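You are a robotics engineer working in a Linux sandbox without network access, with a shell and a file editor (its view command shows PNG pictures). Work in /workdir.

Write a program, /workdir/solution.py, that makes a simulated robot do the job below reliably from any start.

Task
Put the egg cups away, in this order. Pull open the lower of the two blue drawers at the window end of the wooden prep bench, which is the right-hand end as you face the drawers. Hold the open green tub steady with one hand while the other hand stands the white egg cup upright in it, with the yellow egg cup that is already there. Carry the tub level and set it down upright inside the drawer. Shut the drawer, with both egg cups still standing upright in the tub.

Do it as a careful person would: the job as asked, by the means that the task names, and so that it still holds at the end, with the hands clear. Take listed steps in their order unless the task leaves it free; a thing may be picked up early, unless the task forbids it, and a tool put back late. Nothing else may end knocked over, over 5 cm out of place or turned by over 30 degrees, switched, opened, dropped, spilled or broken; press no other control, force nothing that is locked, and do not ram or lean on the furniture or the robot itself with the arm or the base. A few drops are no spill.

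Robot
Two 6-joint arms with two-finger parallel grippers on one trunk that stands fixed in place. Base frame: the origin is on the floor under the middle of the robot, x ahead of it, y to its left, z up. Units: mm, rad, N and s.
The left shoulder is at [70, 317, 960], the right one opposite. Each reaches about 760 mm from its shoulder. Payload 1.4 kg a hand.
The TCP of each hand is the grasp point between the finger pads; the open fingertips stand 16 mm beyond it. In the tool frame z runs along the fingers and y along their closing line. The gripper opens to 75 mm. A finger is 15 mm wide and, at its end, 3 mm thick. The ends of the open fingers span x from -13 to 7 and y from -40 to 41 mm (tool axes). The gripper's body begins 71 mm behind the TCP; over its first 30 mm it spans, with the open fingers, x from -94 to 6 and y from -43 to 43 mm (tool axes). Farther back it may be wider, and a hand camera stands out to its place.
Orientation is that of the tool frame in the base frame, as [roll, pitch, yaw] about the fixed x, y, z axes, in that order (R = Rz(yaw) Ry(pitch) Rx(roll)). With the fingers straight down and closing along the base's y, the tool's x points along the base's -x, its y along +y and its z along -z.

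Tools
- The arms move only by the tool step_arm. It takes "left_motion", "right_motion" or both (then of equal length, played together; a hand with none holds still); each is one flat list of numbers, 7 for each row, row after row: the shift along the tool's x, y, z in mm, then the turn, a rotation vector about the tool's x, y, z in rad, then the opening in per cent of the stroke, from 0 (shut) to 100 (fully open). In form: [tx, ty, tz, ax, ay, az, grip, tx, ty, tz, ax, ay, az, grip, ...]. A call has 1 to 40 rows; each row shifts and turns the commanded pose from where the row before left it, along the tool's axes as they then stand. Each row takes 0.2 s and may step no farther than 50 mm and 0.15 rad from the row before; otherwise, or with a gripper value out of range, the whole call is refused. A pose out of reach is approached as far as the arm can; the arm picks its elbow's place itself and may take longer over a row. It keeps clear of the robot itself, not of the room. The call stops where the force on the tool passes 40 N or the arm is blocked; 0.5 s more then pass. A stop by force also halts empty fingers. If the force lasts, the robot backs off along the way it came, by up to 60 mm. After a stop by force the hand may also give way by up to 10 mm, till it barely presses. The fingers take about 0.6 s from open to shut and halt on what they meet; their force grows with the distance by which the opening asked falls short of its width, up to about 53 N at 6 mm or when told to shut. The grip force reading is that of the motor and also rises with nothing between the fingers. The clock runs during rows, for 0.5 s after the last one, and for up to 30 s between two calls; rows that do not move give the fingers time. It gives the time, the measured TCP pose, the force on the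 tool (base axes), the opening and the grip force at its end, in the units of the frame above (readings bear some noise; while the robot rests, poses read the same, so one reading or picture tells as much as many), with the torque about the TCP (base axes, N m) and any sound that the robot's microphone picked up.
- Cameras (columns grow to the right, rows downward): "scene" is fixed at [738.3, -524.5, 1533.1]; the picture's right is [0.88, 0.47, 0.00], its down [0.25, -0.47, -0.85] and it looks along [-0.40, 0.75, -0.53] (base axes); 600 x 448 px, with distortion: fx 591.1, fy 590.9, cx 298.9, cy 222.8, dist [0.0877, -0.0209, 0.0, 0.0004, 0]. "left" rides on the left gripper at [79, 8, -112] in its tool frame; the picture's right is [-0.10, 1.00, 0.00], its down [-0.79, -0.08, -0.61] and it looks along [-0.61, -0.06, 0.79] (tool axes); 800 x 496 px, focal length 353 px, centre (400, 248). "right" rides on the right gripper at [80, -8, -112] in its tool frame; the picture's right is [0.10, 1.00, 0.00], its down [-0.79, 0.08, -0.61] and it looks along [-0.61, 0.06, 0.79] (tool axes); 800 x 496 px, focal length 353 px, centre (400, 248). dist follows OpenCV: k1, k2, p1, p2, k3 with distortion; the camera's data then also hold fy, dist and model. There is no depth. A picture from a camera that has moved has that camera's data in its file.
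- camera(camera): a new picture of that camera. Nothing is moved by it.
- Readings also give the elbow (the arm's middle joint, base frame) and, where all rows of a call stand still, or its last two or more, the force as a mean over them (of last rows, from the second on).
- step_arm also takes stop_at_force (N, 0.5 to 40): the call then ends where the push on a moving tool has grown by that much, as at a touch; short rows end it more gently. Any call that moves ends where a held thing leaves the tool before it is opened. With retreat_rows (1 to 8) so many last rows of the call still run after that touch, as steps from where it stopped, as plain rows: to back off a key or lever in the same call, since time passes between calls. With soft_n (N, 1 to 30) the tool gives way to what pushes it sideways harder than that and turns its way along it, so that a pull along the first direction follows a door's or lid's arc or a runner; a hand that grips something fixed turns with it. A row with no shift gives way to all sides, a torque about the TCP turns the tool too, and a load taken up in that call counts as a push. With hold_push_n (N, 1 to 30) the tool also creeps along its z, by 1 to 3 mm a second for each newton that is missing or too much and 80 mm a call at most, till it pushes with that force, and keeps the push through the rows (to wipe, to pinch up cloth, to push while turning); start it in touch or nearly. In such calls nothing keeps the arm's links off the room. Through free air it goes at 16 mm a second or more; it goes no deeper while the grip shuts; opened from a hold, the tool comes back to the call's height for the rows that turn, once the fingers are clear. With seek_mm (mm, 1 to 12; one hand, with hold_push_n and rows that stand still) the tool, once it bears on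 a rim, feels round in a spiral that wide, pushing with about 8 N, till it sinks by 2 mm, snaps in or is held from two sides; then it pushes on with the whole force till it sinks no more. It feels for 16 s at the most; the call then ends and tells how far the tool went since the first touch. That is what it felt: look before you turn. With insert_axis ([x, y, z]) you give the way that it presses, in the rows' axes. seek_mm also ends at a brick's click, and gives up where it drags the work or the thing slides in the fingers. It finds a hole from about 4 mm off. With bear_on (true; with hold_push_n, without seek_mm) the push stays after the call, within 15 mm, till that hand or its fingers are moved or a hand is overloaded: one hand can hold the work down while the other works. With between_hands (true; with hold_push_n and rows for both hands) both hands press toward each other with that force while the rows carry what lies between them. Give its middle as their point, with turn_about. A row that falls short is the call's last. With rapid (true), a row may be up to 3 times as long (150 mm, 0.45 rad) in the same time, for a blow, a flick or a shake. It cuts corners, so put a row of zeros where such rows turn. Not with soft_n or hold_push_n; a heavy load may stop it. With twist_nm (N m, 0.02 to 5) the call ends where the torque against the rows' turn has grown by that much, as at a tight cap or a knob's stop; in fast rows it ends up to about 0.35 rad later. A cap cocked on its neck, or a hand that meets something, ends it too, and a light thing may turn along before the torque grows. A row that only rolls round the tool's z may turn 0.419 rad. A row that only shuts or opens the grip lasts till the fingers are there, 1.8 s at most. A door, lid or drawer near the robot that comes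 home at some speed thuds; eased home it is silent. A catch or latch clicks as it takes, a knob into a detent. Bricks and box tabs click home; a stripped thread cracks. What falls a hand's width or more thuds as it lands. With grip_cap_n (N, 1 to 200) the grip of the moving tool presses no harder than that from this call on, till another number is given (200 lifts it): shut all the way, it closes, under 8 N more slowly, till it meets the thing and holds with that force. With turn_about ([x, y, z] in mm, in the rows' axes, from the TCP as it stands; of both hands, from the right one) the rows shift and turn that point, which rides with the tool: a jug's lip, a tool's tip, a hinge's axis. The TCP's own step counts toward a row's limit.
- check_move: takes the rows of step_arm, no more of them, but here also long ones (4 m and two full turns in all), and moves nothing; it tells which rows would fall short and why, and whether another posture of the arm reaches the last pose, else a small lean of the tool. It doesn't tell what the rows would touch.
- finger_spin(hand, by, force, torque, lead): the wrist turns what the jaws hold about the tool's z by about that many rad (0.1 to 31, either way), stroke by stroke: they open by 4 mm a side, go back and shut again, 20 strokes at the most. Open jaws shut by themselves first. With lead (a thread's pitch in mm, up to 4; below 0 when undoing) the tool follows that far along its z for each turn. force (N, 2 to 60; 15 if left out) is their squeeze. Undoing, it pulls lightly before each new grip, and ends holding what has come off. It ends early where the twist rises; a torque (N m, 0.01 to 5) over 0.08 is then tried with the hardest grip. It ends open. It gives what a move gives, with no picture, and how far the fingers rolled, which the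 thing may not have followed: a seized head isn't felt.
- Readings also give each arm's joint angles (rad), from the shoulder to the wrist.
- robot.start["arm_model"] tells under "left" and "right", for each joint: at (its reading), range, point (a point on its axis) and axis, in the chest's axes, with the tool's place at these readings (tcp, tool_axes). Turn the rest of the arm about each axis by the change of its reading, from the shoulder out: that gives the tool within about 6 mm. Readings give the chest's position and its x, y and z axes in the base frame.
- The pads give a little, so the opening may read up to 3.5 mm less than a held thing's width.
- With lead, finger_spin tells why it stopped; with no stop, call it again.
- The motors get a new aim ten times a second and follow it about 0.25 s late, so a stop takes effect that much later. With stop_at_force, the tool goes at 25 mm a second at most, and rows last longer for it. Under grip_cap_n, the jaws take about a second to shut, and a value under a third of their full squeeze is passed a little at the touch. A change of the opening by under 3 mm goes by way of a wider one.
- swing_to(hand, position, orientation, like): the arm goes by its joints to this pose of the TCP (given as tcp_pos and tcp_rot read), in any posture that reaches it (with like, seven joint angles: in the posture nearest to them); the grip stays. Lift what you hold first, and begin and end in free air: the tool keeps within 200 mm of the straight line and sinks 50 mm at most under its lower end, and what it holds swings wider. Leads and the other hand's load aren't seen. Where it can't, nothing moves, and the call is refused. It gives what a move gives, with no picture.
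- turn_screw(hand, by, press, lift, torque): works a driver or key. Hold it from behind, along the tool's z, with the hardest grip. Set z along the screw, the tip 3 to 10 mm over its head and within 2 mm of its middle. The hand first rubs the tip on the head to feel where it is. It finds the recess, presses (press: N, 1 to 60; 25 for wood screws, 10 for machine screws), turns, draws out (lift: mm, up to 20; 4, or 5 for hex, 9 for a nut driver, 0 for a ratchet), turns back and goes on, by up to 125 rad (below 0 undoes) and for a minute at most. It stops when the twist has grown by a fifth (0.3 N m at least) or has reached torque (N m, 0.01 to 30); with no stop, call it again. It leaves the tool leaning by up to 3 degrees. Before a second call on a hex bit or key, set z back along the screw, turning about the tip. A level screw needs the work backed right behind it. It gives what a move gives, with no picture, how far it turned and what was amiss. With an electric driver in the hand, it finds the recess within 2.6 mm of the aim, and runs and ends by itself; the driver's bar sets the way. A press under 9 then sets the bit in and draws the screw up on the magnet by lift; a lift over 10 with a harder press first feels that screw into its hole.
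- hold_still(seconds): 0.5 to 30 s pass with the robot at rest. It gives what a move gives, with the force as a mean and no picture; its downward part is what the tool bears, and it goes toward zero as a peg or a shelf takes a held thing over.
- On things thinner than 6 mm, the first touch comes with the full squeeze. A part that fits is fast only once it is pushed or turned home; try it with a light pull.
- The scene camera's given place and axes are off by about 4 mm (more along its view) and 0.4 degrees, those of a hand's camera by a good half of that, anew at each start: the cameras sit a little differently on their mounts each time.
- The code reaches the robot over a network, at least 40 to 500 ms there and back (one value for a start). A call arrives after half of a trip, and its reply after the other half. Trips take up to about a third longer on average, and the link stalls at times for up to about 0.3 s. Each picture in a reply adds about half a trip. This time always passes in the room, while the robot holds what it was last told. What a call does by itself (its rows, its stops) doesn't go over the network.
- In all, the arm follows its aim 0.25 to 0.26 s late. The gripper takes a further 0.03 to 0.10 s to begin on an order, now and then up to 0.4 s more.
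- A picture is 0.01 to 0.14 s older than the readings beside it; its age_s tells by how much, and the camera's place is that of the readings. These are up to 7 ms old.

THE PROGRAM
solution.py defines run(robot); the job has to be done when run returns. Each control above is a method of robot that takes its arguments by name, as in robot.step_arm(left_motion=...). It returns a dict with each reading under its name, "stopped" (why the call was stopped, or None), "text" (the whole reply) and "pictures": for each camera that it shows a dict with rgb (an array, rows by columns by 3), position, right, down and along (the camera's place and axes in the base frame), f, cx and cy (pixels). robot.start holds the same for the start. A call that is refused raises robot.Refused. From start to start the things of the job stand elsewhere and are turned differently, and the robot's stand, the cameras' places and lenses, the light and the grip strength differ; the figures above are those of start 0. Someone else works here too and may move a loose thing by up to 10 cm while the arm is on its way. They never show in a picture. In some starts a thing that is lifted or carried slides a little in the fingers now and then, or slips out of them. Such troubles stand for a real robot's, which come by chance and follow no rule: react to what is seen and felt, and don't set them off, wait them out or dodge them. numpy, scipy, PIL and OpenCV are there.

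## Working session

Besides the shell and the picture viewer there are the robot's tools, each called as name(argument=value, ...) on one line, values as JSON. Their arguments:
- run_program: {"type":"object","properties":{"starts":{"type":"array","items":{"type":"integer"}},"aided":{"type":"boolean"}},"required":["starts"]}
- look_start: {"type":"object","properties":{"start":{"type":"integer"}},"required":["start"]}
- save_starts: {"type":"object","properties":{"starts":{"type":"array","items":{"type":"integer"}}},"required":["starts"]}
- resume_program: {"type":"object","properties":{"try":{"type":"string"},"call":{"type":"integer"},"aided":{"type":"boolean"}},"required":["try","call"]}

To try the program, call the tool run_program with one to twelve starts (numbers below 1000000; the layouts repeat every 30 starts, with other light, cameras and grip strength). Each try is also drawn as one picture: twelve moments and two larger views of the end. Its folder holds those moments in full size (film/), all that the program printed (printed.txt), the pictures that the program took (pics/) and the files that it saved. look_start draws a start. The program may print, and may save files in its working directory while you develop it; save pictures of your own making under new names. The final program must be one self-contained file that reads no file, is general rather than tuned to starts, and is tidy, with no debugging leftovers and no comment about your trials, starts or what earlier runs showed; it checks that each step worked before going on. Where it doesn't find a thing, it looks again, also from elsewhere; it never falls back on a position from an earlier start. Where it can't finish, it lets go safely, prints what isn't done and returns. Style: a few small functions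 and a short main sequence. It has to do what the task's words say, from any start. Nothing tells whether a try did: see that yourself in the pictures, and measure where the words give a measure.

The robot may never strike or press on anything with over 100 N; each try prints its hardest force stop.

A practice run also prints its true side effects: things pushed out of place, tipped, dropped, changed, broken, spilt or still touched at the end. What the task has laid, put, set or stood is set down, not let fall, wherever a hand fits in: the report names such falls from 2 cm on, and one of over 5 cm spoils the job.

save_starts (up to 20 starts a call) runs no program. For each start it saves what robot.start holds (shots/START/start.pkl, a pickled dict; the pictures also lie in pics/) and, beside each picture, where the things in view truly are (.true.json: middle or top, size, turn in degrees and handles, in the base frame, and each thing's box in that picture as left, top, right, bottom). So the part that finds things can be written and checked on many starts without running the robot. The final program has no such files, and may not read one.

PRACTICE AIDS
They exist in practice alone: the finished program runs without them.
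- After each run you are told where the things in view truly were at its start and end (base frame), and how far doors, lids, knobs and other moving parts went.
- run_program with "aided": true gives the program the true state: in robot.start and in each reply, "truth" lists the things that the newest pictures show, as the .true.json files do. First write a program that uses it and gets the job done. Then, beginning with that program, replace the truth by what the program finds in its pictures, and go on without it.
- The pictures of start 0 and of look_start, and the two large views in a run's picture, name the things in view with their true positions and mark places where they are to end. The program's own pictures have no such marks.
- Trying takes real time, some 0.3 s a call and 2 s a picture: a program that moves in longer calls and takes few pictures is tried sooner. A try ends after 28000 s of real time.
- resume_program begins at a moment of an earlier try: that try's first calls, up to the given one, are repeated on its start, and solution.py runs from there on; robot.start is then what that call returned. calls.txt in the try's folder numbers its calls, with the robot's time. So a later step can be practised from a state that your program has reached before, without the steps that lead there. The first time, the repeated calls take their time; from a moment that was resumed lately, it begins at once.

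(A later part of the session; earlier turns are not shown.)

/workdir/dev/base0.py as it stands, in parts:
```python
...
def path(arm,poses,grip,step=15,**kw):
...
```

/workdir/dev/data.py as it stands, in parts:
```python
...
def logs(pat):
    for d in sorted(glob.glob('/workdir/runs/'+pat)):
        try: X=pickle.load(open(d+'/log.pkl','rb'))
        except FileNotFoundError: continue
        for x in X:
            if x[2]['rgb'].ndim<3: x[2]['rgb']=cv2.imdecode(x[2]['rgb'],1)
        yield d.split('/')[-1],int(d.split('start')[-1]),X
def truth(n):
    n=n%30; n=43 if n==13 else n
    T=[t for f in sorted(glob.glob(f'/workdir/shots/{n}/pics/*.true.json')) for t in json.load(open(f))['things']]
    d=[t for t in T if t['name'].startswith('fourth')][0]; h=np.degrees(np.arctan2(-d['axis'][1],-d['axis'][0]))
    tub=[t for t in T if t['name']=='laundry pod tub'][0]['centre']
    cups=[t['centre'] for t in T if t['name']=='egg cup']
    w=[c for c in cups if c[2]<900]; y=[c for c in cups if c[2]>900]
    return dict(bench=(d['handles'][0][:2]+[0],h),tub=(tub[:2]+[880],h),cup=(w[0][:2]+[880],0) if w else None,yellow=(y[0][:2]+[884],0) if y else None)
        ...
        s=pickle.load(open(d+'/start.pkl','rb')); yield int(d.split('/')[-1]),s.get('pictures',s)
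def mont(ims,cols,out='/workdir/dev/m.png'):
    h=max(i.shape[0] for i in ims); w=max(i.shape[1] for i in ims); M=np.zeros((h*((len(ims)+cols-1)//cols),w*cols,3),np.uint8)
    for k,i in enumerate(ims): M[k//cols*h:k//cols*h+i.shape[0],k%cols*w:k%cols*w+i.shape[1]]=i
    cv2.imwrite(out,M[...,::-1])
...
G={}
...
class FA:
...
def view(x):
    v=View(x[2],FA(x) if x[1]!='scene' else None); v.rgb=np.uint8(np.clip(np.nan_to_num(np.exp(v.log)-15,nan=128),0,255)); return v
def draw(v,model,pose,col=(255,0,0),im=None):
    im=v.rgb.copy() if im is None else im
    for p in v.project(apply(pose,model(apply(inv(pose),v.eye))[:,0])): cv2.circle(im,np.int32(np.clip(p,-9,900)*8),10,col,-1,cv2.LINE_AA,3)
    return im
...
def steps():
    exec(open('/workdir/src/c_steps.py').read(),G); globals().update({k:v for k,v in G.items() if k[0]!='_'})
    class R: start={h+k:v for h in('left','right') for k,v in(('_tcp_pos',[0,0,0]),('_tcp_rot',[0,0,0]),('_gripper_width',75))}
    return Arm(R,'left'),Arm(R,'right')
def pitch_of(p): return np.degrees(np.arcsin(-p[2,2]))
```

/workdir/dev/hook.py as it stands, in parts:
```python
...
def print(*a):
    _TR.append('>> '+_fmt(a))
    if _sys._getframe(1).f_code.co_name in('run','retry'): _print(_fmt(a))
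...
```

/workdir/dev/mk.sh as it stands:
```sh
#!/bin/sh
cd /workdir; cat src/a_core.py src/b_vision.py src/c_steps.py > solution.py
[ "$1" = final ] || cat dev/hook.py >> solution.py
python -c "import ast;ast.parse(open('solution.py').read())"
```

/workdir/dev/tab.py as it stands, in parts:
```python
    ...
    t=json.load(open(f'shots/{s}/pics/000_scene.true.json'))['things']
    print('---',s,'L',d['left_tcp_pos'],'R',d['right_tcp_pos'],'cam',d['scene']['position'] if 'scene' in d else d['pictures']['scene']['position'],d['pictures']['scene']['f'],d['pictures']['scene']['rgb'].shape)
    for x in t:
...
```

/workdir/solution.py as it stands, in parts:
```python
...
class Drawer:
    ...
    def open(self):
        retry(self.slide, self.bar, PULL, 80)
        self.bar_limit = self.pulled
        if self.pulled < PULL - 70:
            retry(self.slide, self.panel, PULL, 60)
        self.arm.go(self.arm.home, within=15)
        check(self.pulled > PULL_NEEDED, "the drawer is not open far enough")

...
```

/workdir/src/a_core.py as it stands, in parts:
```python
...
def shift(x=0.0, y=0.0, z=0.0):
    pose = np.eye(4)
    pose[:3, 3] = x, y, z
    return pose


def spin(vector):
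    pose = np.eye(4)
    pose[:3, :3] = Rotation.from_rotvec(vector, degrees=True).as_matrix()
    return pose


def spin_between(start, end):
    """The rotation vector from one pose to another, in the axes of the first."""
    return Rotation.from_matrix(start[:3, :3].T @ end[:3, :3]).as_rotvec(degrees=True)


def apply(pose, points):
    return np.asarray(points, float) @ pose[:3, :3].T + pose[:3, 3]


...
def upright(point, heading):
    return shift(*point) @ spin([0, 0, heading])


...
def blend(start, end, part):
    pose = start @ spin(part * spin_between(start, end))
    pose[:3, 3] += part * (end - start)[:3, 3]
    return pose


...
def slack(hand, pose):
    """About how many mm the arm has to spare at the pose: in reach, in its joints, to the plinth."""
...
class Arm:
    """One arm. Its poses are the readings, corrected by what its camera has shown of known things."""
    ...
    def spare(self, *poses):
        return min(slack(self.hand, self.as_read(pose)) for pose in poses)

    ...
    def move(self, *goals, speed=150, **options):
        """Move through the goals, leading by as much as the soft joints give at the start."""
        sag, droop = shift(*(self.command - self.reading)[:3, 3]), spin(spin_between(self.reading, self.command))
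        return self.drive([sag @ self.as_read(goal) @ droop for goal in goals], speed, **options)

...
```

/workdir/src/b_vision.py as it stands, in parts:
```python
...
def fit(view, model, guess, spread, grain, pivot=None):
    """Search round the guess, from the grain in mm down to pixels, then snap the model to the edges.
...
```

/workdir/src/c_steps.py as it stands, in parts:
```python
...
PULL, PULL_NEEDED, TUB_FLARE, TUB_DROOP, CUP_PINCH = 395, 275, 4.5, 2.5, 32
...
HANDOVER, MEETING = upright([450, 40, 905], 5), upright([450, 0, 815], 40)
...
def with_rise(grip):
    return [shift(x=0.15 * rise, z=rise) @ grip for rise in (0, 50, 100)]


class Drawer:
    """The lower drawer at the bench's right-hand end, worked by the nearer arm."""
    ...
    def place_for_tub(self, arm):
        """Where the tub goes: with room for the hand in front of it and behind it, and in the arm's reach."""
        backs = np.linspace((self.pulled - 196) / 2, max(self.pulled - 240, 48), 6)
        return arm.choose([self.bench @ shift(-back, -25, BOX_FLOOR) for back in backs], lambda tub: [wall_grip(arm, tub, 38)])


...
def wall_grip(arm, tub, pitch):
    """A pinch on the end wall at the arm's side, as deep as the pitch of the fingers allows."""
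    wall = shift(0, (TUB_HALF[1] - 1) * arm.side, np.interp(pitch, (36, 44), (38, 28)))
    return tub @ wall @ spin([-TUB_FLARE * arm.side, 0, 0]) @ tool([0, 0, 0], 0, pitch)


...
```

View /workdir/runs/019_start97/film.png

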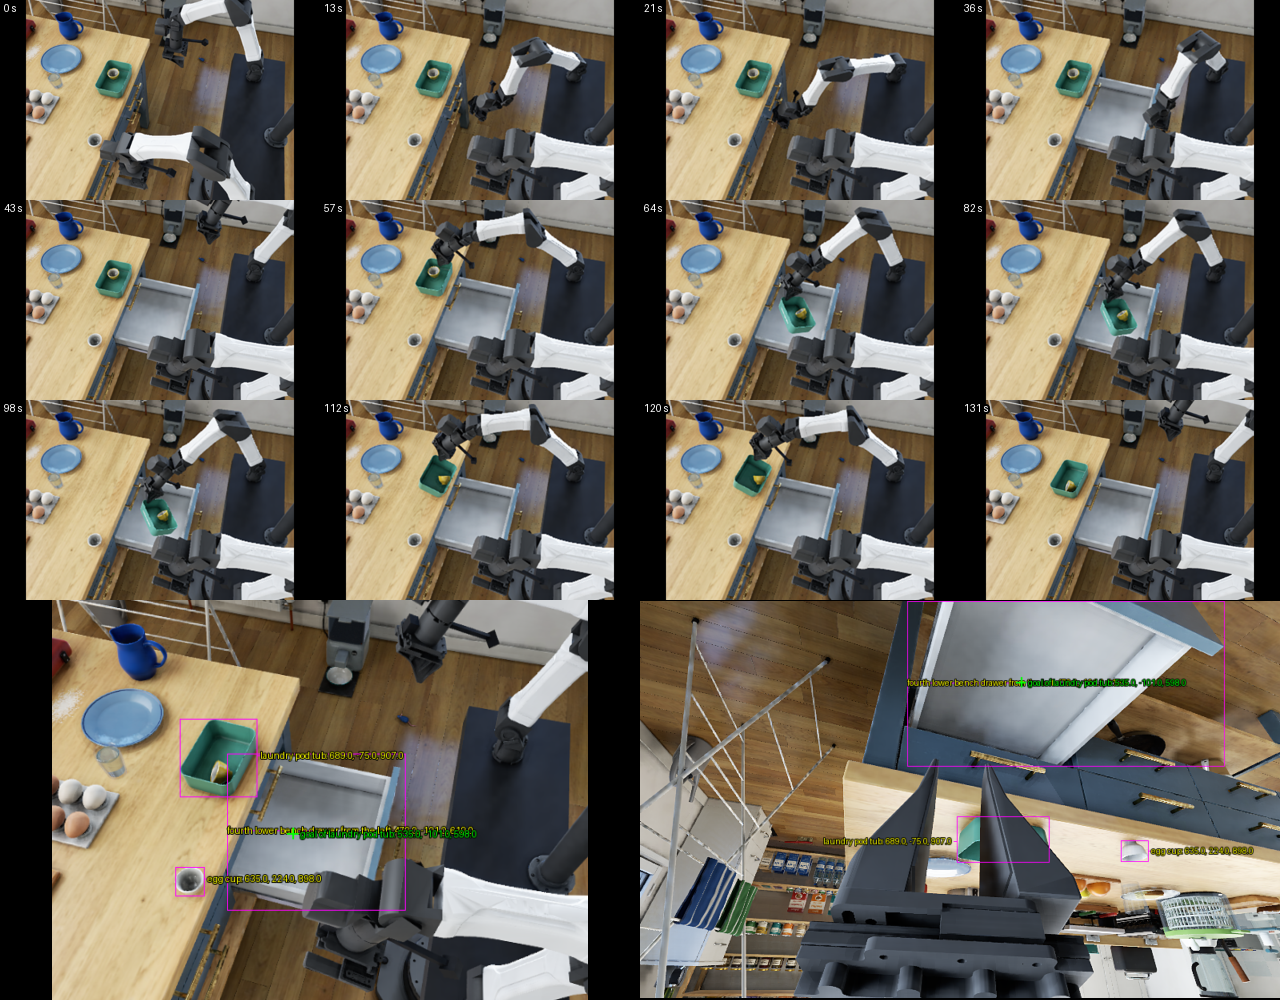

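```bash
cd /workdir; cat dev/data.py; cat > dev/z30.py <<'EOF'
import sys; sys.path[:0]=['/workdir/dev']
from data import *
for d,n,X in logs('019_start97'):
    x=X[7]; last=x[3]['last']; corr=x[3]['corr']
    rd=shift(*last['right_tcp_pos']); rd[:3,:3]=Rotation.from_euler('xyz',last['right_tcp_rot']).as_matrix()
    pose=corr@rd; guess=x[3]['fits'][0][1]
    np.set_printoptions(precision=4,suppress=True)
    print(repr(pose.tolist())); print(repr(guess.tolist())); print(last['text'])
    print(X[8][3]['last']['text'])
    print([t for t in X[8][3]['truth'] if 'tub' in t['name']])
EOF
python dev/z30.py
```

```text
import pickle,glob,json,cv2,numpy as np
def logs(pat):
    for d in sorted(glob.glob('/workdir/runs/'+pat)):
        try: X=pickle.load(open(d+'/log.pkl','rb'))
        except FileNotFoundError: continue
        for x in X:
            if x[2]['rgb'].ndim<3: x[2]['rgb']=cv2.imdecode(x[2]['rgb'],1)
        yield d.split('/')[-1],int(d.split('start')[-1]),X
def truth(n):
    n=n%30; n=43 if n==13 else n
    T=[t for f in sorted(glob.glob(f'/workdir/shots/{n}/pics/*.true.json')) for t in json.load(open(f))['things']]
    d=[t for t in T if t['name'].startswith('fourth')][0]; h=np.degrees(np.arctan2(-d['axis'][1],-d['axis'][0]))
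    tub=[t for t in T if t['name']=='laundry pod tub'][0]['centre']
    cups=[t['centre'] for t in T if t['name']=='egg cup']
    w=[c for c in cups if c[2]<900]; y=[c for c in cups if c[2]>900]
    return dict(bench=(d['handles'][0][:2]+[0],h),tub=(tub[:2]+[880],h),cup=(w[0][:2]+[880],0) if w else None,yellow=(y[0][:2]+[884],0) if y else None)
def shots():
    for d in sorted(glob.glob('/workdir/shots/*'),key=lambda s:int(s.split('/')[-1])):
        s=pickle.load(open(d+'/start.pkl','rb')); yield int(d.split('/')[-1]),s.get('pictures',s)
def mont(ims,cols,out='/workdir/dev/m.png'):
    h=max(i.shape[0] for i in ims); w=max(i.shape[1] for i in ims); M=np.zeros((h*((len(ims)+cols-1)//cols),w*cols,3),np.uint8)
    for k,i in enumerate(ims): M[k//cols*h:k//cols*h+i.shape[0],k%cols*w:k%cols*w+i.shape[1]]=i
    cv2.imwrite(out,M[...,::-1])
def crop(rgb,c,r,size):
    return cv2.warpAffine(rgb,np.array([[size/2/r,0,size/2-c[0]*size/2/r],[0,size/2/r,size/2-c[1]*size/2/r]]),(size,size),flags=cv2.INTER_CUBIC)
import sys
G={}
exec(open('/workdir/src/a_core.py').read()+open('/workdir/src/b_vision.py').read(),G); globals().update({k:v for k,v in G.items() if k[0]!='_'})
class FA:
    def __init__(s,x):
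        s.hand=x[1]; Arm.take(s,x[3]['last']); s.pose=x[3]['corr']@s.reading
def view(x):
    v=View(x[2],FA(x) if x[1]!='scene' else None); v.rgb=np.uint8(np.clip(np.nan_to_num(np.exp(v.log)-15,nan=128),0,255)); return v
def draw(v,model,pose,col=(255,0,0),im=None):
    im=v.rgb.copy() if im is None else im
    for p in v.project(apply(pose,model(apply(inv(pose),v.eye))[:,0])): cv2.circle(im,np.int32(np.clip(p,-9,900)*8),10,col,-1,cv2.LINE_AA,3)
    return im
def label(im,t): cv2.putText(im,t,(3,14),0,.5,(255,0,255),1,cv2.LINE_AA); return im
np.set_printoptions(precision=1,suppress=True,linewidth=200)
def steps():
    exec(open('/workdir/src/c_steps.py').read(),G); globals().update({k:v for k,v in G.items() if k[0]!='_'})
    class R: start={h+k:v for h in('left','right') for k,v in(('_tcp_pos',[0,0,0]),('_tcp_rot',[0,0,0]),('_gripper_width',75))}
    return Arm(R,'left'),Arm(R,'right')
def pitch_of(p): return np.degrees(np.arcsin(-p[2,2]))
[[-0.6695166668476447, -0.010208009191432018, 0.7427268874637349, 672.5699775594393], [0.05304641935005706, 0.9966954570564602, 0.06151620337075029, -174.86901063145393], [-0.7409004725382204, 0.0805851253728705, -0.666762721934333, 939.7842433890413], [0.0, 0.0, 0.0, 1.0]]
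[[0.9999490935347316, -0.009348352328192602, -0.0037971894628848453, 672.2199704952828], [0.009355346983088916, 0.9999545660131641, 0.001828494531154569, -93.9923512133824], [0.0037799235303214666, -0.0018639254739470459, 0.9999911189405299, 908.6505119268995], [0.0, 0.0, 0.0, 1.0]]
clock: 58.5
left_tcp_pos: [289.9, 321.6, 1039.7]
left_tcp_rot: [-3.142, 0.342, 3.128]
left_wrist_force: [1.3, -0.2, 0.2]
left_wrist_torque: [0.01, -0.01, 0.02]
left_gripper_width: 75.2
left_grasp_force: 0.1
left_joint angles: [-0.099, -0.272, 0.0, 1.817, 1.258, 1.534, -0.106]
left_elbow: [10.2, 298.1, 1215.0]
right_tcp_pos: [674.7, -159.1, 943.1]
right_tcp_rot: [3.002, 0.847, 3.014]
right_wrist_force: [11.0, 2.8, 1.0]
right_wrist_torque: [-0.04, 0.14, -0.02]
right_gripper_width: 2.2
right_grasp_force: 55.0
right_joint angles: [0.246, 0.899, 0.0, 0.873, 0.522, 1.712, 0.246]
right_elbow: [278.6, -246.8, 1125.5]
right joints allow a turn about the tool's z of: [1.745, -2.269]
chest position: [-0.2, 0.1, 959.8]
chest axes: [[1.0, 0.0, 0.0], [0.0, 1.0, 0.0], [0.0, 0.0, 1.0]]
clock: 65.2
left_tcp_pos: [289.8, 321.6, 1039.7]
left_tcp_rot: [-3.142, 0.342, 3.128]
left_wrist_force: [0.4, -0.1, 0.5]
left_wrist_torque: [0.03, 0.0, 0.05]
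left_gripper_width: 75.2
left_grasp_force: 0.1
left_joint angles: [-0.099, -0.272, 0.0, 1.817, 1.258, 1.532, -0.108]
left_elbow: [10.2, 298.1, 1215.0]
right_tcp_pos: [503.1, -45.9, 849.6]
right_tcp_rot: [2.997, 0.847, -2.578]
right_wrist_force: [0.3, -0.8, 1.5]
right_wrist_torque: [-0.04, 0.03, 0.0]
right_gripper_width: 2.1
right_grasp_force: 54.9
right_joint angles: [0.454, 0.546, 0.0, 1.873, -0.11, 1.344, -0.075]
right_elbow: [201.8, -228.2, 1184.8]
right joints allow a turn about the tool's z of: [2.094, -1.92]
chest position: [-0.2, 0.1, 959.8]
chest axes: [[1.0, 0.0, 0.0], [0.0, 1.0, 0.0], [0.0, 0.0, 1.0]]
[{'name': 'laundry pod tub', 'centre': [446.0, 10.0, 819.0], 'size': [170.0, 120.0, 55.0], 'yaw': 127.0, 'tilt': 24, 'foot_top_z': [767.0, 870.0]}, {'name': 'pod tub', 'top': [453.0, 16.0, 797.0], 'size': [156.0, 106.0], 'yaw': 127.0}]
```

```bash
cd /workdir; cat src/a_core.py src/b_vision.py src/c_steps.py > solution.py; cat >> solution.py <<'EOF'

def run(robot):
    r=robot.camera(camera="scene")
    print(r.get("clock"),[(t['name'],t['centre'],t.get('tilt'),t.get('foot_top_z')) for t in r['truth'] if t['name'] in('egg cup','laundry pod tub')])
EOF
```

```text
(no output)
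```

resume_program(try="019_start97", call=30, aided=true)

```text
start 97: the program ran to its end; ended at 65 s after 1 calls; force stops 0; side effects: pod tub is still touched; picture: runs/020_start97/film.png
truly, at the start (base frame, mm): fourth lower bench drawer from the left middle [812.0, -101.0, 619.0], slid to 0.0 (shut 0.0, open 405.0); egg cup middle [635.0, 224.0, 898.0], turned 126.0 degrees; laundry pod tub middle [670.0, -80.0, 907.0], turned 90.0 degrees; pod tub top [670.0, -80.0, 884.0], turned 90.0 degrees; egg cup middle [685.0, -105.0, 902.0], turned 90.0 degrees; third upper bench drawer from the left middle [813.0, 333.0, 754.0], slid to 0.0 (shut 0.0, open 405.0)
truly, at the end (base frame, mm): fourth lower bench drawer from the left middle [481.0, -101.0, 619.0], slid to 331.5 (shut 0.0, open 405.0); egg cup middle [635.0, 224.0, 898.0], turned 126.0 degrees; laundry pod tub middle [445.0, 10.0, 812.0], turned 127.0 degrees; pod tub top [453.0, 17.0, 791.0], turned 127.0 degrees; fourth lower bench drawer from the left top [536.0, -101.0, 598.0], turned -90.0 degrees; egg cup middle [432.0, -15.0, 794.0], turned 130.0 degrees; fourth upper bench drawer from the left middle [813.0, -101.0, 754.0], slid to 0.0 (shut 0.0, open 405.0); water measure middle [910.0, 6.0, 918.0], turned 90.0 degrees; egg middle [905.0, 97.0, 913.0], turned -82.0 degrees
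truly, parts that move: fourth lower bench drawer from the left slides from 0 (shut) to 405 (open) mm: 0 at the start, 0 to 332.5 on the way, 331.5 at the end; third upper bench drawer from the left slides from 0 (shut) to 405 (open) mm: 0 at the start, 0 to 0 on the way, 0 at the end; fourth upper bench drawer from the left slides from 0 (shut) to 405 (open) mm: 0 at the start, 0 to 0 on the way, 0 at the end
None [('egg cup', [635.0, 224.0, 898.0], 0, [880.0, 917.0]), ('laundry pod tub', [445.0, 10.0, 812.0], 26, [759.0, 864.0]), ('egg cup', [432.0, -15.0, 794.0], 23, [766.0, 822.0])]
```

```bash
cd /workdir; cat src/a_core.py src/b_vision.py src/c_steps.py > solution.py; cat >> solution.py <<'EOF'

def run(robot):
    import pickle
    pose=np.array([[-0.6695166668476447, -0.010208009191432018, 0.7427268874637349, 672.5699775594393], [0.05304641935005706, 0.9966954570564602, 0.06151620337075029, -174.86901063145393], [-0.7409004725382204, 0.0805851253728705, -0.666762721934333, 939.7842433890413], [0.0, 0.0, 0.0, 1.0]])
    held=np.array([[0.9999490935347316, -0.009348352328192602, -0.0037971894628848453, 672.2199704952828], [0.009355346983088916, 0.9999545660131641, 0.001828494531154569, -93.9923512133824], [0.0037799235303214666, -0.0018639254739470459, 0.9999911189405299, 908.6505119268995], [0.0, 0.0, 0.0, 1.0]])
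    r=robot.step_arm(left_motion=[0,0,0,0,0,0,100])
    class R: start=r; step_arm=robot.step_arm; camera=robot.camera
    arm=Arm(R,"right"); arm.opening=0
    arm.errors=shift(*(pose-arm.reading)[:3,3]),spin(spin_between(arm.reading,pose))
    arm.load=inv(pose)@held
    arm.command=shift(0,3,12)@arm.reading@spin([0,-2,0])
    lifted=shift(z=-3)@held
    knots=[lifted@shift(x=-60),shift(z=90)@MEETING,MEETING]
    def show(t):
        r=robot.camera(camera="scene")
        print(t,np.round((arm.pose@arm.load)[:3,3]),[(t['name'][:3],t['centre'],t.get('tilt'),t.get('foot_top_z')) for t in r['truth'] if t['name'] in('laundry pod tub',)])
    show('0')
    prev=lifted
    for k,n in zip(knots,(1,4,2)):
        for i in range(n):
            arm.move(blend(prev,k,(i+1)/n)@inv(arm.load),speed=90); show(i)
        prev=k
EOF
```

```text
(no output)
```

resume_program(try="019_start97", call=28, aided=true)

```text
start 97: the program ran to its end; ended at 74 s after 16 calls; force stops 0; side effects: egg cup tipped; pod tub is still touched; picture: runs/021_start97/film.png
truly, at the start (base frame, mm): fourth lower bench drawer from the left middle [812.0, -101.0, 619.0], slid to 0.0 (shut 0.0, open 405.0); egg cup middle [635.0, 224.0, 898.0], turned 126.0 degrees; laundry pod tub middle [670.0, -80.0, 907.0], turned 90.0 degrees; pod tub top [670.0, -80.0, 884.0], turned 90.0 degrees; egg cup middle [685.0, -105.0, 902.0], turned 90.0 degrees; third upper bench drawer from the left middle [813.0, 333.0, 754.0], slid to 0.0 (shut 0.0, open 405.0)
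truly, at the end (base frame, mm): fourth lower bench drawer from the left middle [481.0, -101.0, 619.0], slid to 331.5 (shut 0.0, open 405.0); egg cup middle [635.0, 224.0, 898.0], turned 126.0 degrees; laundry pod tub middle [448.0, 11.0, 832.0], turned 129.0 degrees; pod tub top [449.0, 12.0, 809.0], turned 129.0 degrees; fourth lower bench drawer from the left top [536.0, -101.0, 598.0], turned -90.0 degrees; egg cup middle [435.0, -2.0, 827.0], turned 164.0 degrees; fourth upper bench drawer from the left middle [813.0, -101.0, 754.0], slid to 0.0 (shut 0.0, open 405.0); water measure middle [910.0, 6.0, 918.0], turned 90.0 degrees; egg middle [905.0, 97.0, 913.0], turned -82.0 degrees
truly, parts that move: fourth lower bench drawer from the left slides from 0 (shut) to 405 (open) mm: 0 at the start, 0 to 332.5 on the way, 331.5 at the end; third upper bench drawer from the left slides from 0 (shut) to 405 (open) mm: 0 at the start, 0 to 0 on the way, 0 at the end; fourth upper bench drawer from the left slides from 0 (shut) to 405 (open) mm: 0 at the start, 0 to 0 on the way, 0 at the end
0 [672. -94. 909.] [('lau', [670.0, -80.0, 933.0], 1, [905.0, 962.0])]
0 [614. -97. 901.] [('lau', [612.0, -84.0, 925.0], 1, [896.0, 954.0])]
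0 [573. -71. 908.] [('lau', [571.0, -58.0, 925.0], 5, [891.0, 959.0])]
1 [533. -48. 907.] [('lau', [531.0, -37.0, 924.0], 5, [890.0, 957.0])]
2 [493. -22. 906.] [('lau', [491.0, -10.0, 923.0], 5, [890.0, 956.0])]
3 [451.  -0. 908.] [('lau', [450.0, 10.0, 925.0], 5, [891.0, 958.0])]
0 [448.   1. 871.] [('lau', [446.0, 11.0, 889.0], 5, [855.0, 922.0])]
1 [450.   1. 814.] [('lau', [448.0, 11.0, 832.0], 5, [799.0, 865.0])]
```

```bash
cd /workdir; python - <<'EOF'
s=open('solution.py').read()
s=s.replace("if t['name'] in('laundry pod tub',)])","if t['name'] in('laundry pod tub','egg cup') and t['centre'][1]<150])")
s=s.replace("knots=[lifted@shift(x=-60),shift(z=90)@MEETING,MEETING]","knots=[lifted@shift(x=-60,z=35),shift(z=125)@MEETING,MEETING]")
s=s.replace("""    for k,n in zip(knots,(1,4,2)):
        for i in range(n):
            arm.move(blend(prev,k,(i+1)/n)@inv(arm.load),speed=90); show(i)
        prev=k""","""    arm.move(*[k@inv(arm.load) for k in knots[:2]],speed=90); show(1)
    arm.move(knots[2]@inv(arm.load),speed=90); show(2)""")
open('solution.py','w').write(s)
EOF
```

```text
(no output)
```

resume_program(try="019_start97", call=28, aided=true)

```text
start 97: the program ran to its end; ended at 67 s after 6 calls; force stops 0; side effects: pod tub is still touched; picture: runs/022_start97/film.png
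truly, at the start (base frame, mm): fourth lower bench drawer from the left middle [812.0, -101.0, 619.0], slid to 0.0 (shut 0.0, open 405.0); egg cup middle [635.0, 224.0, 898.0], turned 126.0 degrees; laundry pod tub middle [670.0, -80.0, 907.0], turned 90.0 degrees; pod tub top [670.0, -80.0, 884.0], turned 90.0 degrees; egg cup middle [685.0, -105.0, 902.0], turned 90.0 degrees; third upper bench drawer from the left middle [813.0, 333.0, 754.0], slid to 0.0 (shut 0.0, open 405.0)
truly, at the end (base frame, mm): fourth lower bench drawer from the left middle [481.0, -101.0, 619.0], slid to 331.5 (shut 0.0, open 405.0); egg cup middle [635.0, 224.0, 898.0], turned 126.0 degrees; laundry pod tub middle [447.0, 11.0, 852.0], turned 129.0 degrees; pod tub top [448.0, 12.0, 829.0], turned 129.0 degrees; fourth lower bench drawer from the left top [536.0, -101.0, 598.0], turned -90.0 degrees; egg cup middle [465.0, 9.0, 848.0], turned 128.0 degrees; fourth upper bench drawer from the left middle [813.0, -101.0, 754.0], slid to 0.0 (shut 0.0, open 405.0); water measure middle [910.0, 6.0, 918.0], turned 90.0 degrees; egg middle [905.0, 97.0, 913.0], turned -82.0 degrees
truly, parts that move: fourth lower bench drawer from the left slides from 0 (shut) to 405 (open) mm: 0 at the start, 0 to 331.5 on the way, 331.5 at the end; third upper bench drawer from the left slides from 0 (shut) to 405 (open) mm: 0 at the start, 0 to 0 on the way, 0 at the end; fourth upper bench drawer from the left slides from 0 (shut) to 405 (open) mm: 0 at the start, 0 to 0 on the way, 0 at the end
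0 [672. -94. 909.] [('lau', [670.0, -80.0, 933.0], 1, [905.0, 962.0]), ('egg', [684.0, -105.0, 928.0], 1, [909.0, 946.0])]
1 [458.  -2. 942.] [('lau', [457.0, 8.0, 967.0], 2, [936.0, 998.0]), ('egg', [475.0, 5.0, 962.0], 2, [942.0, 982.0])]
2 [448.   2. 828.] [('lau', [447.0, 11.0, 852.0], 2, [822.0, 883.0]), ('egg', [465.0, 9.0, 848.0], 2, [828.0, 867.0])]
```

```bash
cd /workdir; python - <<'EOF'
s=open('solution.py').read()
s=s.replace("knots=[lifted@shift(x=-60,z=35),shift(z=125)@MEETING,MEETING]","knots=[lifted@shift(x=-60),shift(z=90)@MEETING,MEETING]")
s=s.replace("""    arm.move(*[k@inv(arm.load) for k in knots[:2]],speed=90); show(1)
    arm.move(knots[2]@inv(arm.load),speed=90); show(2)""","""    arm.move(blend(lifted,knots[0],.5)@inv(arm.load),speed=90); show(1)
    arm.move(knots[0]@inv(arm.load),speed=90); show(1)
    for p in (.06,.12,.18,.24,.3,.5,1):
        arm.move(blend(*knots[:2],p)@inv(arm.load),speed=90); show(p)""")
open('solution.py','w').write(s)
EOF
```

```text
(no output)
```

resume_program(try="019_start97", call=28, aided=true)

```text
start 97: the program ran to its end; ended at 72 s after 20 calls; force stops 0; side effects: pod tub is still touched; picture: runs/023_start97/film.png
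truly, at the start (base frame, mm): fourth lower bench drawer from the left middle [812.0, -101.0, 619.0], slid to 0.0 (shut 0.0, open 405.0); egg cup middle [635.0, 224.0, 898.0], turned 126.0 degrees; laundry pod tub middle [670.0, -80.0, 907.0], turned 90.0 degrees; pod tub top [670.0, -80.0, 884.0], turned 90.0 degrees; egg cup middle [685.0, -105.0, 902.0], turned 90.0 degrees; third upper bench drawer from the left middle [813.0, 333.0, 754.0], slid to 0.0 (shut 0.0, open 405.0)
truly, at the end (base frame, mm): fourth lower bench drawer from the left middle [481.0, -101.0, 619.0], slid to 331.5 (shut 0.0, open 405.0); egg cup middle [635.0, 224.0, 898.0], turned 126.0 degrees; laundry pod tub middle [447.0, 9.0, 906.0], turned 128.0 degrees; pod tub top [452.0, 13.0, 884.0], turned 128.0 degrees; fourth lower bench drawer from the left top [536.0, -101.0, 598.0], turned -90.0 degrees; egg cup middle [439.0, -24.0, 893.0], turned 132.0 degrees; fourth upper bench drawer from the left middle [813.0, -101.0, 754.0], slid to 0.0 (shut 0.0, open 405.0); water measure middle [910.0, 6.0, 918.0], turned 90.0 degrees; egg middle [905.0, 97.0, 913.0], turned -82.0 degrees
truly, parts that move: fourth lower bench drawer from the left slides from 0 (shut) to 405 (open) mm: 0 at the start, 0 to 331.5 on the way, 331.5 at the end; third upper bench drawer from the left slides from 0 (shut) to 405 (open) mm: 0 at the start, 0 to 0 on the way, 0 at the end; fourth upper bench drawer from the left slides from 0 (shut) to 405 (open) mm: 0 at the start, 0 to 0 on the way, 0 at the end
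0 [672. -94. 909.] [('lau', [670.0, -80.0, 933.0], 1, [905.0, 962.0]), ('egg', [684.0, -105.0, 928.0], 1, [909.0, 946.0])]
1 [644. -97. 900.] [('lau', [642.0, -85.0, 924.0], 1, [896.0, 953.0]), ('egg', [657.0, -110.0, 919.0], 1, [900.0, 938.0])]
1 [612. -94. 907.] [('lau', [610.0, -82.0, 931.0], 1, [903.0, 960.0]), ('egg', [625.0, -108.0, 926.0], 1, [907.0, 945.0])]
0.06 [604. -90. 906.] [('lau', [602.0, -78.0, 931.0], 0, [902.0, 959.0]), ('egg', [617.0, -104.0, 925.0], 0, [907.0, 944.0])]
0.12 [593. -82. 906.] [('lau', [591.0, -70.0, 931.0], 0, [903.0, 959.0]), ('egg', [608.0, -94.0, 926.0], 0, [907.0, 944.0])]
0.18 [584. -79. 905.] [('lau', [580.0, -65.0, 905.0], 15, [862.0, 948.0]), ('egg', [583.0, -87.0, 900.0], 15, [875.0, 925.0])]
0.24 [574. -72. 906.] [('lau', [570.0, -59.0, 907.0], 15, [864.0, 949.0]), ('egg', [546.0, -84.0, 894.0], 15, [869.0, 918.0])]
0.3 [564. -66. 906.] [('lau', [560.0, -53.0, 906.0], 16, [864.0, 949.0]), ('egg', [537.0, -79.0, 893.0], 16, [868.0, 919.0])]
0.5 [531. -47. 907.] [('lau', [527.0, -36.0, 908.0], 15, [864.0, 951.0]), ('egg', [508.0, -64.0, 895.0], 15, [870.0, 919.0])]
1 [451.  -1. 905.] [('lau', [447.0, 9.0, 906.0], 15, [863.0, 950.0]), ('egg', [439.0, -24.0, 893.0], 15, [868.0, 918.0])]
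```

```bash
cd /workdir; sh dev/mk.sh; grep -n "#6[5-9] \|#7[0-9] \|#8[0-2] \|fit\|>>" runs/019_start90/trace.txt | awk -F: '$1>=100 && $1<=135' | cut -c1-250 | sed -e 's/  */ /g'
```

```text
100: fit cup_in_tub_model q 0.93 seen [417.7 26.7 815.5] head 39.7 lean 2.8 d [1.9 2.6 0.6]
101:>> cups [ 14.8 -24.4 4.9] 0.88 [-0.9 46.8 4.8] 0.93
102: #70 148.0 l go<stand_cup<retry [ 306 314 1056] lag [-0.2 0.3 -3.9] w 60.6 
103: #71 154.2 r go<carry<stow_tub [519 222 691] lag [ -4.2 -8.1 -10.5] w 2.5 
104: #72 [pic 18 right] egg[409, 272, 639] t5 y24.0 lau[444, 243, 643] t5 y140.0 egg[473, 238, 637] t5 y140.0
105: fit tub_model q 0.96 seen [432.1 255. 640. ] head 45.5 lean 1.3 d [-7.3 -1.4 3.2]
106:>> slid -3.18
107: #73 156.3 r go<carry<set_down [511 214 654] lag [-14.7 -21.5 -37.1] w 2.5 stopped in row 6 (right hand): the force on the tool passed its limit at 40 N (the readings are from after the stop); the commanded pose is now the measured one stops so 
108: #74 158.0 r touch_down<set_down<stow_tub [512 215 654] lag [1.8 1.5 5.3] w 2.5 stops so far: 1, the hardest at 40 N
109: #75 159.8 r touch_down<set_down<stow_tub [512 216 657] lag [ 3.1 3.2 14.7] w 2.5 stops so far: 1, the hardest at 40 N
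110: #76 161.6 r set_down<stow_tub [507 208 643] lag [ -5. -7.1 -14.2] w 2.5 stopped in row 6 (right hand): the force on the tool passed its limit at 40 N (the readings are from after the stop); the commanded pose is now the measured one stops so 
111:>> down [-28.2 -4.3 -9.4]
112: #77 163.1 r grip<set_down<stow_tub [509 211 649] lag [2. 2.3 5.7] w 24.2 stops so far: 2, the hardest at 40 N
113: #78 165.7 r set_down<stow_tub [506 206 709] lag [3.9 3.5 9.4] w 24.2 stops so far: 2, the hardest at 40 N
114: #79 167.9 r stow_tub [488 188 755] lag [1.7 1. 5.5] w 24.2 stops so far: 2, the hardest at 40 N
115: #80 170.1 r go<check_cups<stow_tub [402 234 770] lag [ 4.7 4.4 21. ] w 24.2 stops so far: 2, the hardest at 40 N
116: #81 171.1 r go<check_cups<stow_tub [400 232 758] lag [ 5.3 6. 24. ] w 24.2 stops so far: 2, the hardest at 40 N
117: #82 [pic 19 right] egg[406, 267, 620] t0 y24.0 lau[442, 239, 625] t0 y139.0 egg[469, 232, 620] t0 y140.0
118: fit tub_model q 0.98 seen [417.6 230.2 600.3] head 46.0 lean 1.3 d [-25.2 -33.7 2.3]
119: fit cup_in_tub_model q 0.97 seen [444.3 221.7 605.5] head 46.0 lean 1.3 d [5.3 5.3 0.6]
120: fit cup_in_tub_model q 0.97 seen [382.5 259.9 604.2] head 46.0 lean 1.3 d [0.8 0.7 0.6]
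121:>> cups [ 12.5 -25.2 4.5] 0.97 [-2.9 45.8 4.6] 0.97
126: fit panel_model q 0.95 seen [251.3 97.4 -2.4] head 42.7 lean 0.5 d [10.2 -1.4 -2.4]
127:>> front 332.39 328.34
134:>> pulled 267.03 29.90
```

```bash
cd /workdir; cat > dev/z31.py <<'EOF'
import sys; sys.path[:0]=['/workdir/dev']
from data import *
# believed minus true position of the tub at each tub picture
for d,n,X in logs(sys.argv[1]):
    if len(sys.argv)>2 and n%30 not in (0,5,11,13,14,26): continue
    out=[]
    for x in X:
        for f in x[3].get('fits',[])[:1]:
            if f[0]!='tub_model' or x[1]=='scene': continue
            T=[t for t in x[3]['truth'] or [] if t['name']=='laundry pod tub']
            if not T: continue
            c=apply(f[4][0],[0,0,27.5])-T[0]['centre']
            out.append('%s%s:%d,%d,%d/%d'%(x[1][0],x[0].split(':')[1][:2],*c,T[0].get('tilt',0)))
    print(d[:3],n,' '.join(out))
EOF
python dev/z31.py '01[6-9]*' 45
```

```text
016 65 lpi:-11,-5,-7/0 lpi:-7,-17,2/0 lfo:-3,-19,0/2 lfo:-5,-17,1/3 rpi:4,20,11/3 rpi:-1,-17,6/3 rfo:-10,-6,-2/4 lst:-11,-18,-1/4 lst:-6,-5,-9/4 lch:-4,-6,-1/3 rfo:-15,-2,4/5 rch:-18,-10,2/0
018 60 lpi:0,1,1/0 lpi:-7,-3,4/0 lfo:-3,-6,1/0 lfo:-5,-15,4/3 rpi:-3,20,1/3 rpi:-2,-13,16/3 rfo:-4,-7,0/5 lst:-8,-19,0/5 rfo:-9,-6,0/5 lst:-2,-7,9/5 lst:-5,-2,-1/5 lch:-2,-10,4/4 rfo:-7,1,10/7 rch:-6,-3,6/0
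018 71 lpi:-9,-2,-4/0 lpi:-8,-9,1/0 lfo:-11,-15,3/0 lfo:-10,-14,2/1 rpi:2,3,5/1 rpi:-9,-18,2/1 rfo:-11,-10,-1/1 lst:-12,-15,-1/0 lst:-8,-16,0/0 lch:-5,-11,3/0 rfo:-10,-7,2/1 rch:-9,-8,3/0
018 73 lpi:10,17,4/0 lpi:-7,10,5/0 lfo:1,7,2/1 lfo:-2,-5,3/3 rpi:5,7,1/3 rpi:-2,0,10/3 rfo:1,5,-3/4 lst:-4,-8,-3/4 lst:-3,7,-3/4 lch:0,0,2/3 rfo:-2,15,7/2 rch:-1,13,8/0
019 104 lpi:26,14,0/0 lpi:27,4,1/0 lfo:27,3,2/1 lfo:23,1,3/1 rpi:23,-6,-4/1 rpi:25,0,5/1 rfo:21,2,1/3 lst:18,4,1/3 lst:23,0,0/3 lch:25,4,3/4 rfo:23,4,4/3 rch:18,11,-1/0
019 116 lpi:-1,1,-9/0 lpi:7,-12,0/0 lfo:6,-11,2/1 lfo:9,-5,3/2 rpi:0,16,7/2 rpi:11,-10,13/2 rfo:11,-11,6/1 lst:1,0,2/1 lst:9,-15,1/1 lch:12,-3,10/1 rfo:7,-1,10/2 rch:1,8,7/0
019 90 lpi:-12,2,0/0 lpi:-18,-1,3/0 lfo:-14,-6,1/0 lfo:-16,-16,4/1 rpi:-10,24,3/1 rpi:-15,-17,10/1 rfo:-22,-12,-3/3 lst:-17,-19,0/3 lst:-13,-4,-7/4 lch:-14,-11,-1/3 rfo:-11,12,24/5 rch:-25,-8,2/0
019 95 lpi:-13,-4,-9/0 lpi:-11,-16,1/0 lfo:-10,-14,1/0 lfo:-9,-12,1/1 rpi:-1,22,9/1 rpi:-10,-15,6/1 rfo:-9,-11,-4/1 lst:-15,-6,0/1 lst:-9,-14,-3/1 lch:-8,-8,0/2 rfo:-15,-6,4/3 rch:-20,3,-2/0
```

```bash
cd /workdir; cat > dev/z32.py <<'EOF'
import sys; sys.path[:0]=['/workdir/dev']
import data
from data import *
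L,R=steps(); globals().update({k:v for k,v in data.G.items() if k[0]!='_'})
seen=set()
for n in range(30):
    t=truth(n); bench=upright(*t['bench'])
    D=Drawer((L,R),bench); arm=D.arm
    def lim(hold,start):
        p=start
        for q in np.linspace(start,PULL,60)[1:]:
            if arm.spare(*with_rise(hold(q)))<=4: break
            p=q
        return p
    b=lim(D.bar,0); pl=lim(D.panel,b)
    out=[]
    for pulled in (b if b>325 else pl,pl):
        D.pulled=pulled; st=D.place_for_tub(R)
        out.append('%d back %d spare %d/%d'%(pulled,-(inv(bench)@st)[0,3],R.spare(wall_grip(R,st,36)),R.spare(wall_grip(R,st,42))))
    print(n,np.round(t['bench'][0][:2]),round(t['bench'][1]),arm.hand,'bar %d'%b,out)
EOF
python dev/z32.py
```

```text
0 [490. 347.] 45 left bar 361 ['361 back 106 spare 25/9', '395 back 110 spare 29/13']
1 [ 492. -151.] 0 right bar 281 ['335 back 69 spare 6/47', '335 back 69 spare 6/47']
2 [ 542. -101.] 0 right bar 328 ['328 back 66 spare 61/100', '385 back 94 spare 39/78']
3 [ 542. -101.] 0 right bar 328 ['328 back 66 spare 61/100', '385 back 94 spare 39/78']
4 [542. -51.] 0 right bar 328 ['328 back 66 spare 79/116', '385 back 94 spare 60/97']
5 [455. 312.] 45 left bar 307 ['395 back 99 spare 65/50', '395 back 99 spare 65/50']
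6 [ 542. -101.] 0 right bar 328 ['328 back 66 spare 61/100', '385 back 94 spare 39/78']
7 [ 592. -101.] 0 right bar 374 ['374 back 89 spare 81/119', '395 back 99 spare 74/112']
8 [592. -51.] 0 right bar 374 ['374 back 89 spare 97/133', '395 back 99 spare 90/127']
9 [ 492. -101.] 0 right bar 281 ['335 back 69 spare 19/59', '335 back 69 spare 19/59']
10 [ 542. -151.] 0 right bar 328 ['328 back 66 spare 52/91', '385 back 94 spare 28/68']
11 [525. 312.] 45 left bar 395 ['395 back 110 spare 30/14', '395 back 110 spare 30/14']
12 [542. -51.] 0 right bar 328 ['328 back 66 spare 79/116', '385 back 94 spare 60/97']
13 [455. 383.] 45 left bar 307 ['395 back 110 spare 23/7', '395 back 110 spare 23/7']
14 [419. 347.] 45 left bar 261 ['356 back 80 spare 42/27', '356 back 80 spare 42/27']
15 [ 542. -101.] 0 right bar 328 ['328 back 66 spare 61/100', '385 back 94 spare 39/78']
16 [ 542. -151.] 0 right bar 328 ['328 back 66 spare 52/91', '385 back 94 spare 28/68']
17 [492. -51.] 0 right bar 281 ['335 back 69 spare 44/76', '335 back 69 spare 44/76']
18 [ 592. -101.] 0 right bar 374 ['374 back 89 spare 81/119', '395 back 99 spare 74/112']
19 [542. -51.] 0 right bar 328 ['328 back 66 spare 79/116', '385 back 94 spare 60/97']
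20 [ 542. -151.] 0 right bar 328 ['328 back 66 spare 52/91', '385 back 94 spare 28/68']
21 [ 542. -101.] 0 right bar 328 ['328 back 66 spare 61/100', '385 back 94 spare 39/78']
22 [492. -51.] 0 right bar 281 ['335 back 69 spare 44/76', '335 back 69 spare 44/76']
23 [ 542. -101.] 0 right bar 328 ['328 back 66 spare 61/100', '385 back 94 spare 39/78']
24 [ 542. -151.] 0 right bar 328 ['328 back 66 spare 52/91', '385 back 94 spare 28/68']
25 [ 542. -101.] 0 right bar 328 ['328 back 66 spare 61/100', '385 back 94 spare 39/78']
26 [490. 347.] 45 left bar 361 ['361 back 106 spare 25/9', '395 back 110 spare 29/13']
27 [ 492. -101.] 0 right bar 281 ['335 back 69 spare 19/59', '335 back 69 spare 19/59']
28 [ 542. -151.] 0 right bar 328 ['328 back 66 spare 52/91', '385 back 94 spare 28/68']
29 [ 592. -151.] 0 right bar 374 ['374 back 89 spare 73/111', '395 back 99 spare 65/104']
```

```bash
cd /workdir; cat > dev/z33.py <<'EOF'
import sys; sys.path[:0]=['/workdir/dev']
from data import *
for d,n,X in logs('01[6-9]*'):
    if n%30 not in (0,5,11,13,14,26): continue
    for x in X:
        if 'follow_tub<stow' in x[0]:
            a=FA(x); l=x[3]['last']
            print(d,'slack %.0f'%slack('right',a.reading),l['right_joint angles'],l['right_wrist_force'],l['right_tcp_pos'],'pitch %.0f'%pitch_of(a.reading))
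EOF
python dev/z33.py; grep -c STOP /dev/null; grep -l "passed its limit" runs/01[3-9]*/trace.txt
```

```text
016_start65 slack 41 [0.841, 1.365, 0.0, 1.04, -0.044, 1.548, 0.134] [-6.6, -7.7, 3.0] [469.2, 172.4, 671.1] pitch 45
018_start60 slack 22 [0.812, 1.51, 0.0, 0.827, -0.225, 1.452, 0.094] [-6.0, -5.6, 2.6] [513.0, 212.4, 688.7] pitch 31
018_start71 slack 27 [0.771, 1.464, 0.0, 0.89, -0.131, 1.571, 0.07] [0.1, -1.7, -0.4] [532.3, 164.8, 677.0] pitch 37
018_start73 slack 35 [0.927, 1.422, 0.0, 0.981, -0.213, 1.595, 0.182] [-7.8, -9.9, 4.1] [453.3, 231.3, 683.1] pitch 36
019_start104 slack 33 [0.951, 1.407, 0.0, 0.963, -0.079, 1.691, 0.234] [-5.6, -6.8, 2.2] [443.5, 220.7, 678.5] pitch 41
019_start116 slack 39 [0.883, 1.421, 0.0, 1.031, -0.286, 1.684, 0.195] [-4.1, -5.2, 1.4] [485.8, 201.8, 678.4] pitch 34
019_start90 slack 6 [0.82, 1.618, 0.0, 0.548, -0.009, 1.459, 0.047] [-10.8, -10.7, 4.1] [519.2, 221.8, 690.6] pitch 33
019_start95 slack 41 [0.878, 1.332, 0.0, 1.047, 0.007, 1.651, 0.138] [-4.7, -5.1, 1.1] [463.0, 174.5, 682.4] pitch 46
0
runs/014_start26/trace.txt
runs/015_start57/trace.txt
runs/017_start49/trace.txt
runs/018_start61/trace.txt
runs/019_start90/trace.txt
```

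```bash
cd /workdir; grep -H "passed its limit" runs/01[3-9]*/trace.txt | sed -e 's/  */ /g' | cut -c1-150; grep -c "short" runs/01[89]*/trace.txt | grep -v ":0"
```

```text
runs/014_start26/trace.txt: #93 198.3 l go<take_hold<slide [243 103 655] lag [ 0.8 -1.3 27.3] w 37.8 stopped in row 8 (left hand): the force on the to
runs/015_start57/trace.txt: #104 232.5 r go<take_hold<slide [252 -94 658] lag [-0.9 -2.8 26.6] w 37.7 stopped in row 6 (right hand): the force on the 
runs/017_start49/trace.txt: #113 275.1 r go<take_hold<slide [252 -48 647] lag [ 2. -9.1 35.1] w 38.0 stopped in row 3 (right hand): the force on the t
runs/018_start61/trace.txt: #98 211.4 r go<take_hold<slide [ 286 -148 654] lag [35.7 -8.7 44.6] w 37.9 stopped in row 5 (right hand): the force on the
runs/019_start90/trace.txt: #73 156.3 r go<carry<set_down [511 214 654] lag [-14.7 -21.5 -37.1] w 2.5 stopped in row 6 (right hand): the force on the 
runs/019_start90/trace.txt: #76 161.6 r set_down<stow_tub [507 208 643] lag [ -5. -7.1 -14.2] w 2.5 stopped in row 6 (right hand): the force on the to
runs/018_start71/trace.txt:1
runs/018_start73/trace.txt:2
runs/019_start104/trace.txt:1
```

```bash
cd /workdir; cat > dev/z34.py <<'EOF'
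import sys,time; sys.path[:0]=['/workdir/dev']
from data import *
ims=[]
for d,n,X in logs('019_start97'):
    for i in (7,8,12):
        x=X[i]; v=view(x); a=FA(x); held=x[3]['fits'][0][1]; load=inv(a.pose)@held
        best=None
        for swing in 0,-10,10,-20,20,-30,30:
            g=a.pose@spin([0,swing,0])@load; t=time.time()
            seen,_,m=fit(v,tub_model,g,[9,6,16,1.5,3,3],14,a.pose[:3,3])
            print(i,swing,'%.2f'%m,apply(seen,[0,0,27.5]),spin_between(held,seen),'%.2f'%(time.time()-t))
            if best is None or m>best[0]: best=m,seen
        ims.append(draw(v,tub_model,best[1])[:400])
        print([t for t in x[3]['truth'] if t['name']=='laundry pod tub'][0])
mont([cv2.resize(i,None,fx=.6,fy=.6) for i in ims],3)
EOF
python dev/z34.py
```

```text
7 0 0.96 [670.  -88.7 937.9] [ 0.6 -0.5 -0. ] 0.87
7 -10 0.58 [666.8 -90.7 945.7] [  0.1 -10.3  -0.9] 0.88
7 10 0.92 [672.1 -85.3 927.9] [ 0.8 10.7  0.4] 0.76
7 -20 0.63 [686.5 -87.4 937.2] [  0.6 -15.1  -0.4] 0.85
7 20 1.00 [670.2 -83.9 920.3] [ 0.7 19.8  0.3] 0.59
7 -30 0.59 [701.  -86.1 931.8] [  0.5 -22.8  -0.5] 0.87
7 30 0.89 [666.6 -83.3 913.6] [ 0.7 29.9  1.3] 0.68
{'name': 'laundry pod tub', 'centre': [671.0, -79.0, 935.0], 'size': [170.0, 120.0, 55.0], 'yaw': 90.0, 'tilt': 0, 'foot_top_z': [907.0, 963.0]}
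8 0 0.28 [442.8   4.5 843.1] [ 0.5 -2.1  2. ] 0.59
8 -10 0.55 [448.5   1.5 828.5] [  1.4 -12.   -0.7] 0.82
8 10 0.48 [446.1  10.9 831.4] [0.9 6.9 2.6] 0.71
8 -20 0.52 [449.5   2.5 828.1] [  1.1 -12.5  -0.9] 0.90
8 20 0.49 [441.8  11.  822. ] [ 0.6 17.2  2.2] 0.63
8 -30 1.00 [441.3  -2.3 819. ] [  0.5 -23.   -2.7] 0.69
8 30 0.50 [451.1   6.4 814.5] [ 0.2 26.8  3.3] 0.55
{'name': 'laundry pod tub', 'centre': [446.0, 10.0, 819.0], 'size': [170.0, 120.0, 55.0], 'yaw': 127.0, 'tilt': 24, 'foot_top_z': [767.0, 870.0]}
12 0 0.20 [441.7   3.4 843.7] [ 2.1 -2.   2.1] 0.54
12 -10 0.52 [446.6   0.7 827.4] [  1.2 -11.9  -0.8] 0.64
12 10 0.53 [443.7   9.7 829.8] [0.9 7.7 2.5] 0.59
12 -20 0.56 [449.4   3.1 826.5] [  1.2 -13.   -0.8] 0.63
12 20 0.53 [441.6  11.2 821.1] [ 0.5 17.2  2.8] 0.49
12 -30 1.00 [440.4  -2.3 817.9] [  0.5 -22.8  -2.6] 0.70
12 30 0.47 [444.5   2.3 812.5] [ 0.5 28.2  2.5] 0.53
{'name': 'laundry pod tub', 'centre': [445.0, 10.0, 817.0], 'size': [170.0, 120.0, 55.0], 'yaw': 128.0, 'tilt': 24, 'foot_top_z': [766.0, 869.0]}
```

```bash
cd /workdir; cat > dev/z34.py <<'EOF'
import sys,time; sys.path[:0]=['/workdir/dev']
from data import *
ims=[]
for d,n,X in logs('019_start9[7159]'):
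    for i,x in enumerate(X):
        if x[1]!='left' or not x[0].split(':')[1].startswith('stand_cup') or x[3]['fits'][0][2][0]!=22: continue
        v=view(x); a=FA(x); held=x[3]['fits'][0][1]
        T=[t for t in x[3]['truth'] if t['name']=='laundry pod tub'][0]
        seen,_,m=fit(v,tub_model,held@shift(z=-10),[22,22,20,5,14,14],20,held[:3,3])
        print(n,i,'%.2f'%m,apply(seen,[0,0,27.5])-T['centre'],spin_between(held,seen),T['tilt'])
EOF
python dev/z34.py
```

```text
91 10 0.88 [ 9.5 -8.4 -5.7] [-1.5  0.7 -2.7] 1
95 13 0.91 [-15.2  -6.4  -0.5] [ 0.1 -0.2 -0.6] 1
97 9 0.65 [ 16.2 -42.2   6.2] [ 13.4 -20.8  -5.4] 24
97 11 0.64 [ 17.1 -43.    4.3] [ 12.9 -21.3  -4.7] 24
97 13 0.58 [ 13.9 -38.5   8.6] [ 14.1 -20.8  -5. ] 24
97 15 0.61 [ 14.8 -40.8   6.2] [ 13.3 -21.6  -3.9] 24
97 17 0.66 [ 18.1 -42.3   5.7] [ 12.9 -20.9  -5. ] 24
99 10 0.89 [  7.1 -20.9  -1.9] [-1.4  0.2 -1.6] 0
```

```bash
cd /workdir; cat > dev/z34.py <<'EOF'
import sys,time; sys.path[:0]=['/workdir/dev']
from data import *
ims=[]
for d,n,X in logs('019_start97'):
    for i,x in enumerate(X):
        if i not in (9,13): continue
        v=view(x); a=FA(x); held=x[3]['fits'][0][1]
        T=[t for t in x[3]['truth'] if t['name']=='laundry pod tub'][0]
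        for sw in (-30,-15,0,15):
            g=held@shift(z=10)@spin([0,sw,0])@shift(z=-25)
            seen,_,m=fit(v,tub_model,g,[22,22,14,4,4,4],18,held[:3,3])
            print(n,i,sw,'%.2f'%m,apply(seen,[0,0,27.5])-T['centre'],spin_between(held,seen),T['tilt'])
            if i==9: ims.append(draw(v,tub_model,seen)[:300,200:600])
mont(ims,4)
EOF
python dev/z34.py
```

```text
97 9 -30 0.97 [ -0.2 -21.8   1. ] [ -0.9 -23.8  -4.2] 24
97 9 -15 0.97 [ -0.4 -21.7   1.1] [ -0.8 -23.5  -4.3] 24
97 9 0 0.97 [ -0.4 -21.8   1. ] [ -0.8 -23.2  -4.3] 24
97 9 15 0.56 [ -7.8 -25.   17.6] [-3.6 11.4 -5.3] 24
97 13 -30 0.96 [ -0.7 -21.1   0.9] [ -0.8 -23.6  -4.1] 24
97 13 -15 0.96 [ -1.  -20.9   1.1] [ -0.6 -23.2  -4.2] 24
97 13 0 0.92 [ -1.4 -20.5   1.4] [ -0.4 -22.9  -4.5] 24
97 13 15 0.58 [ -6.7 -26.5  16.6] [-3.1 11.8 -5. ] 24
```

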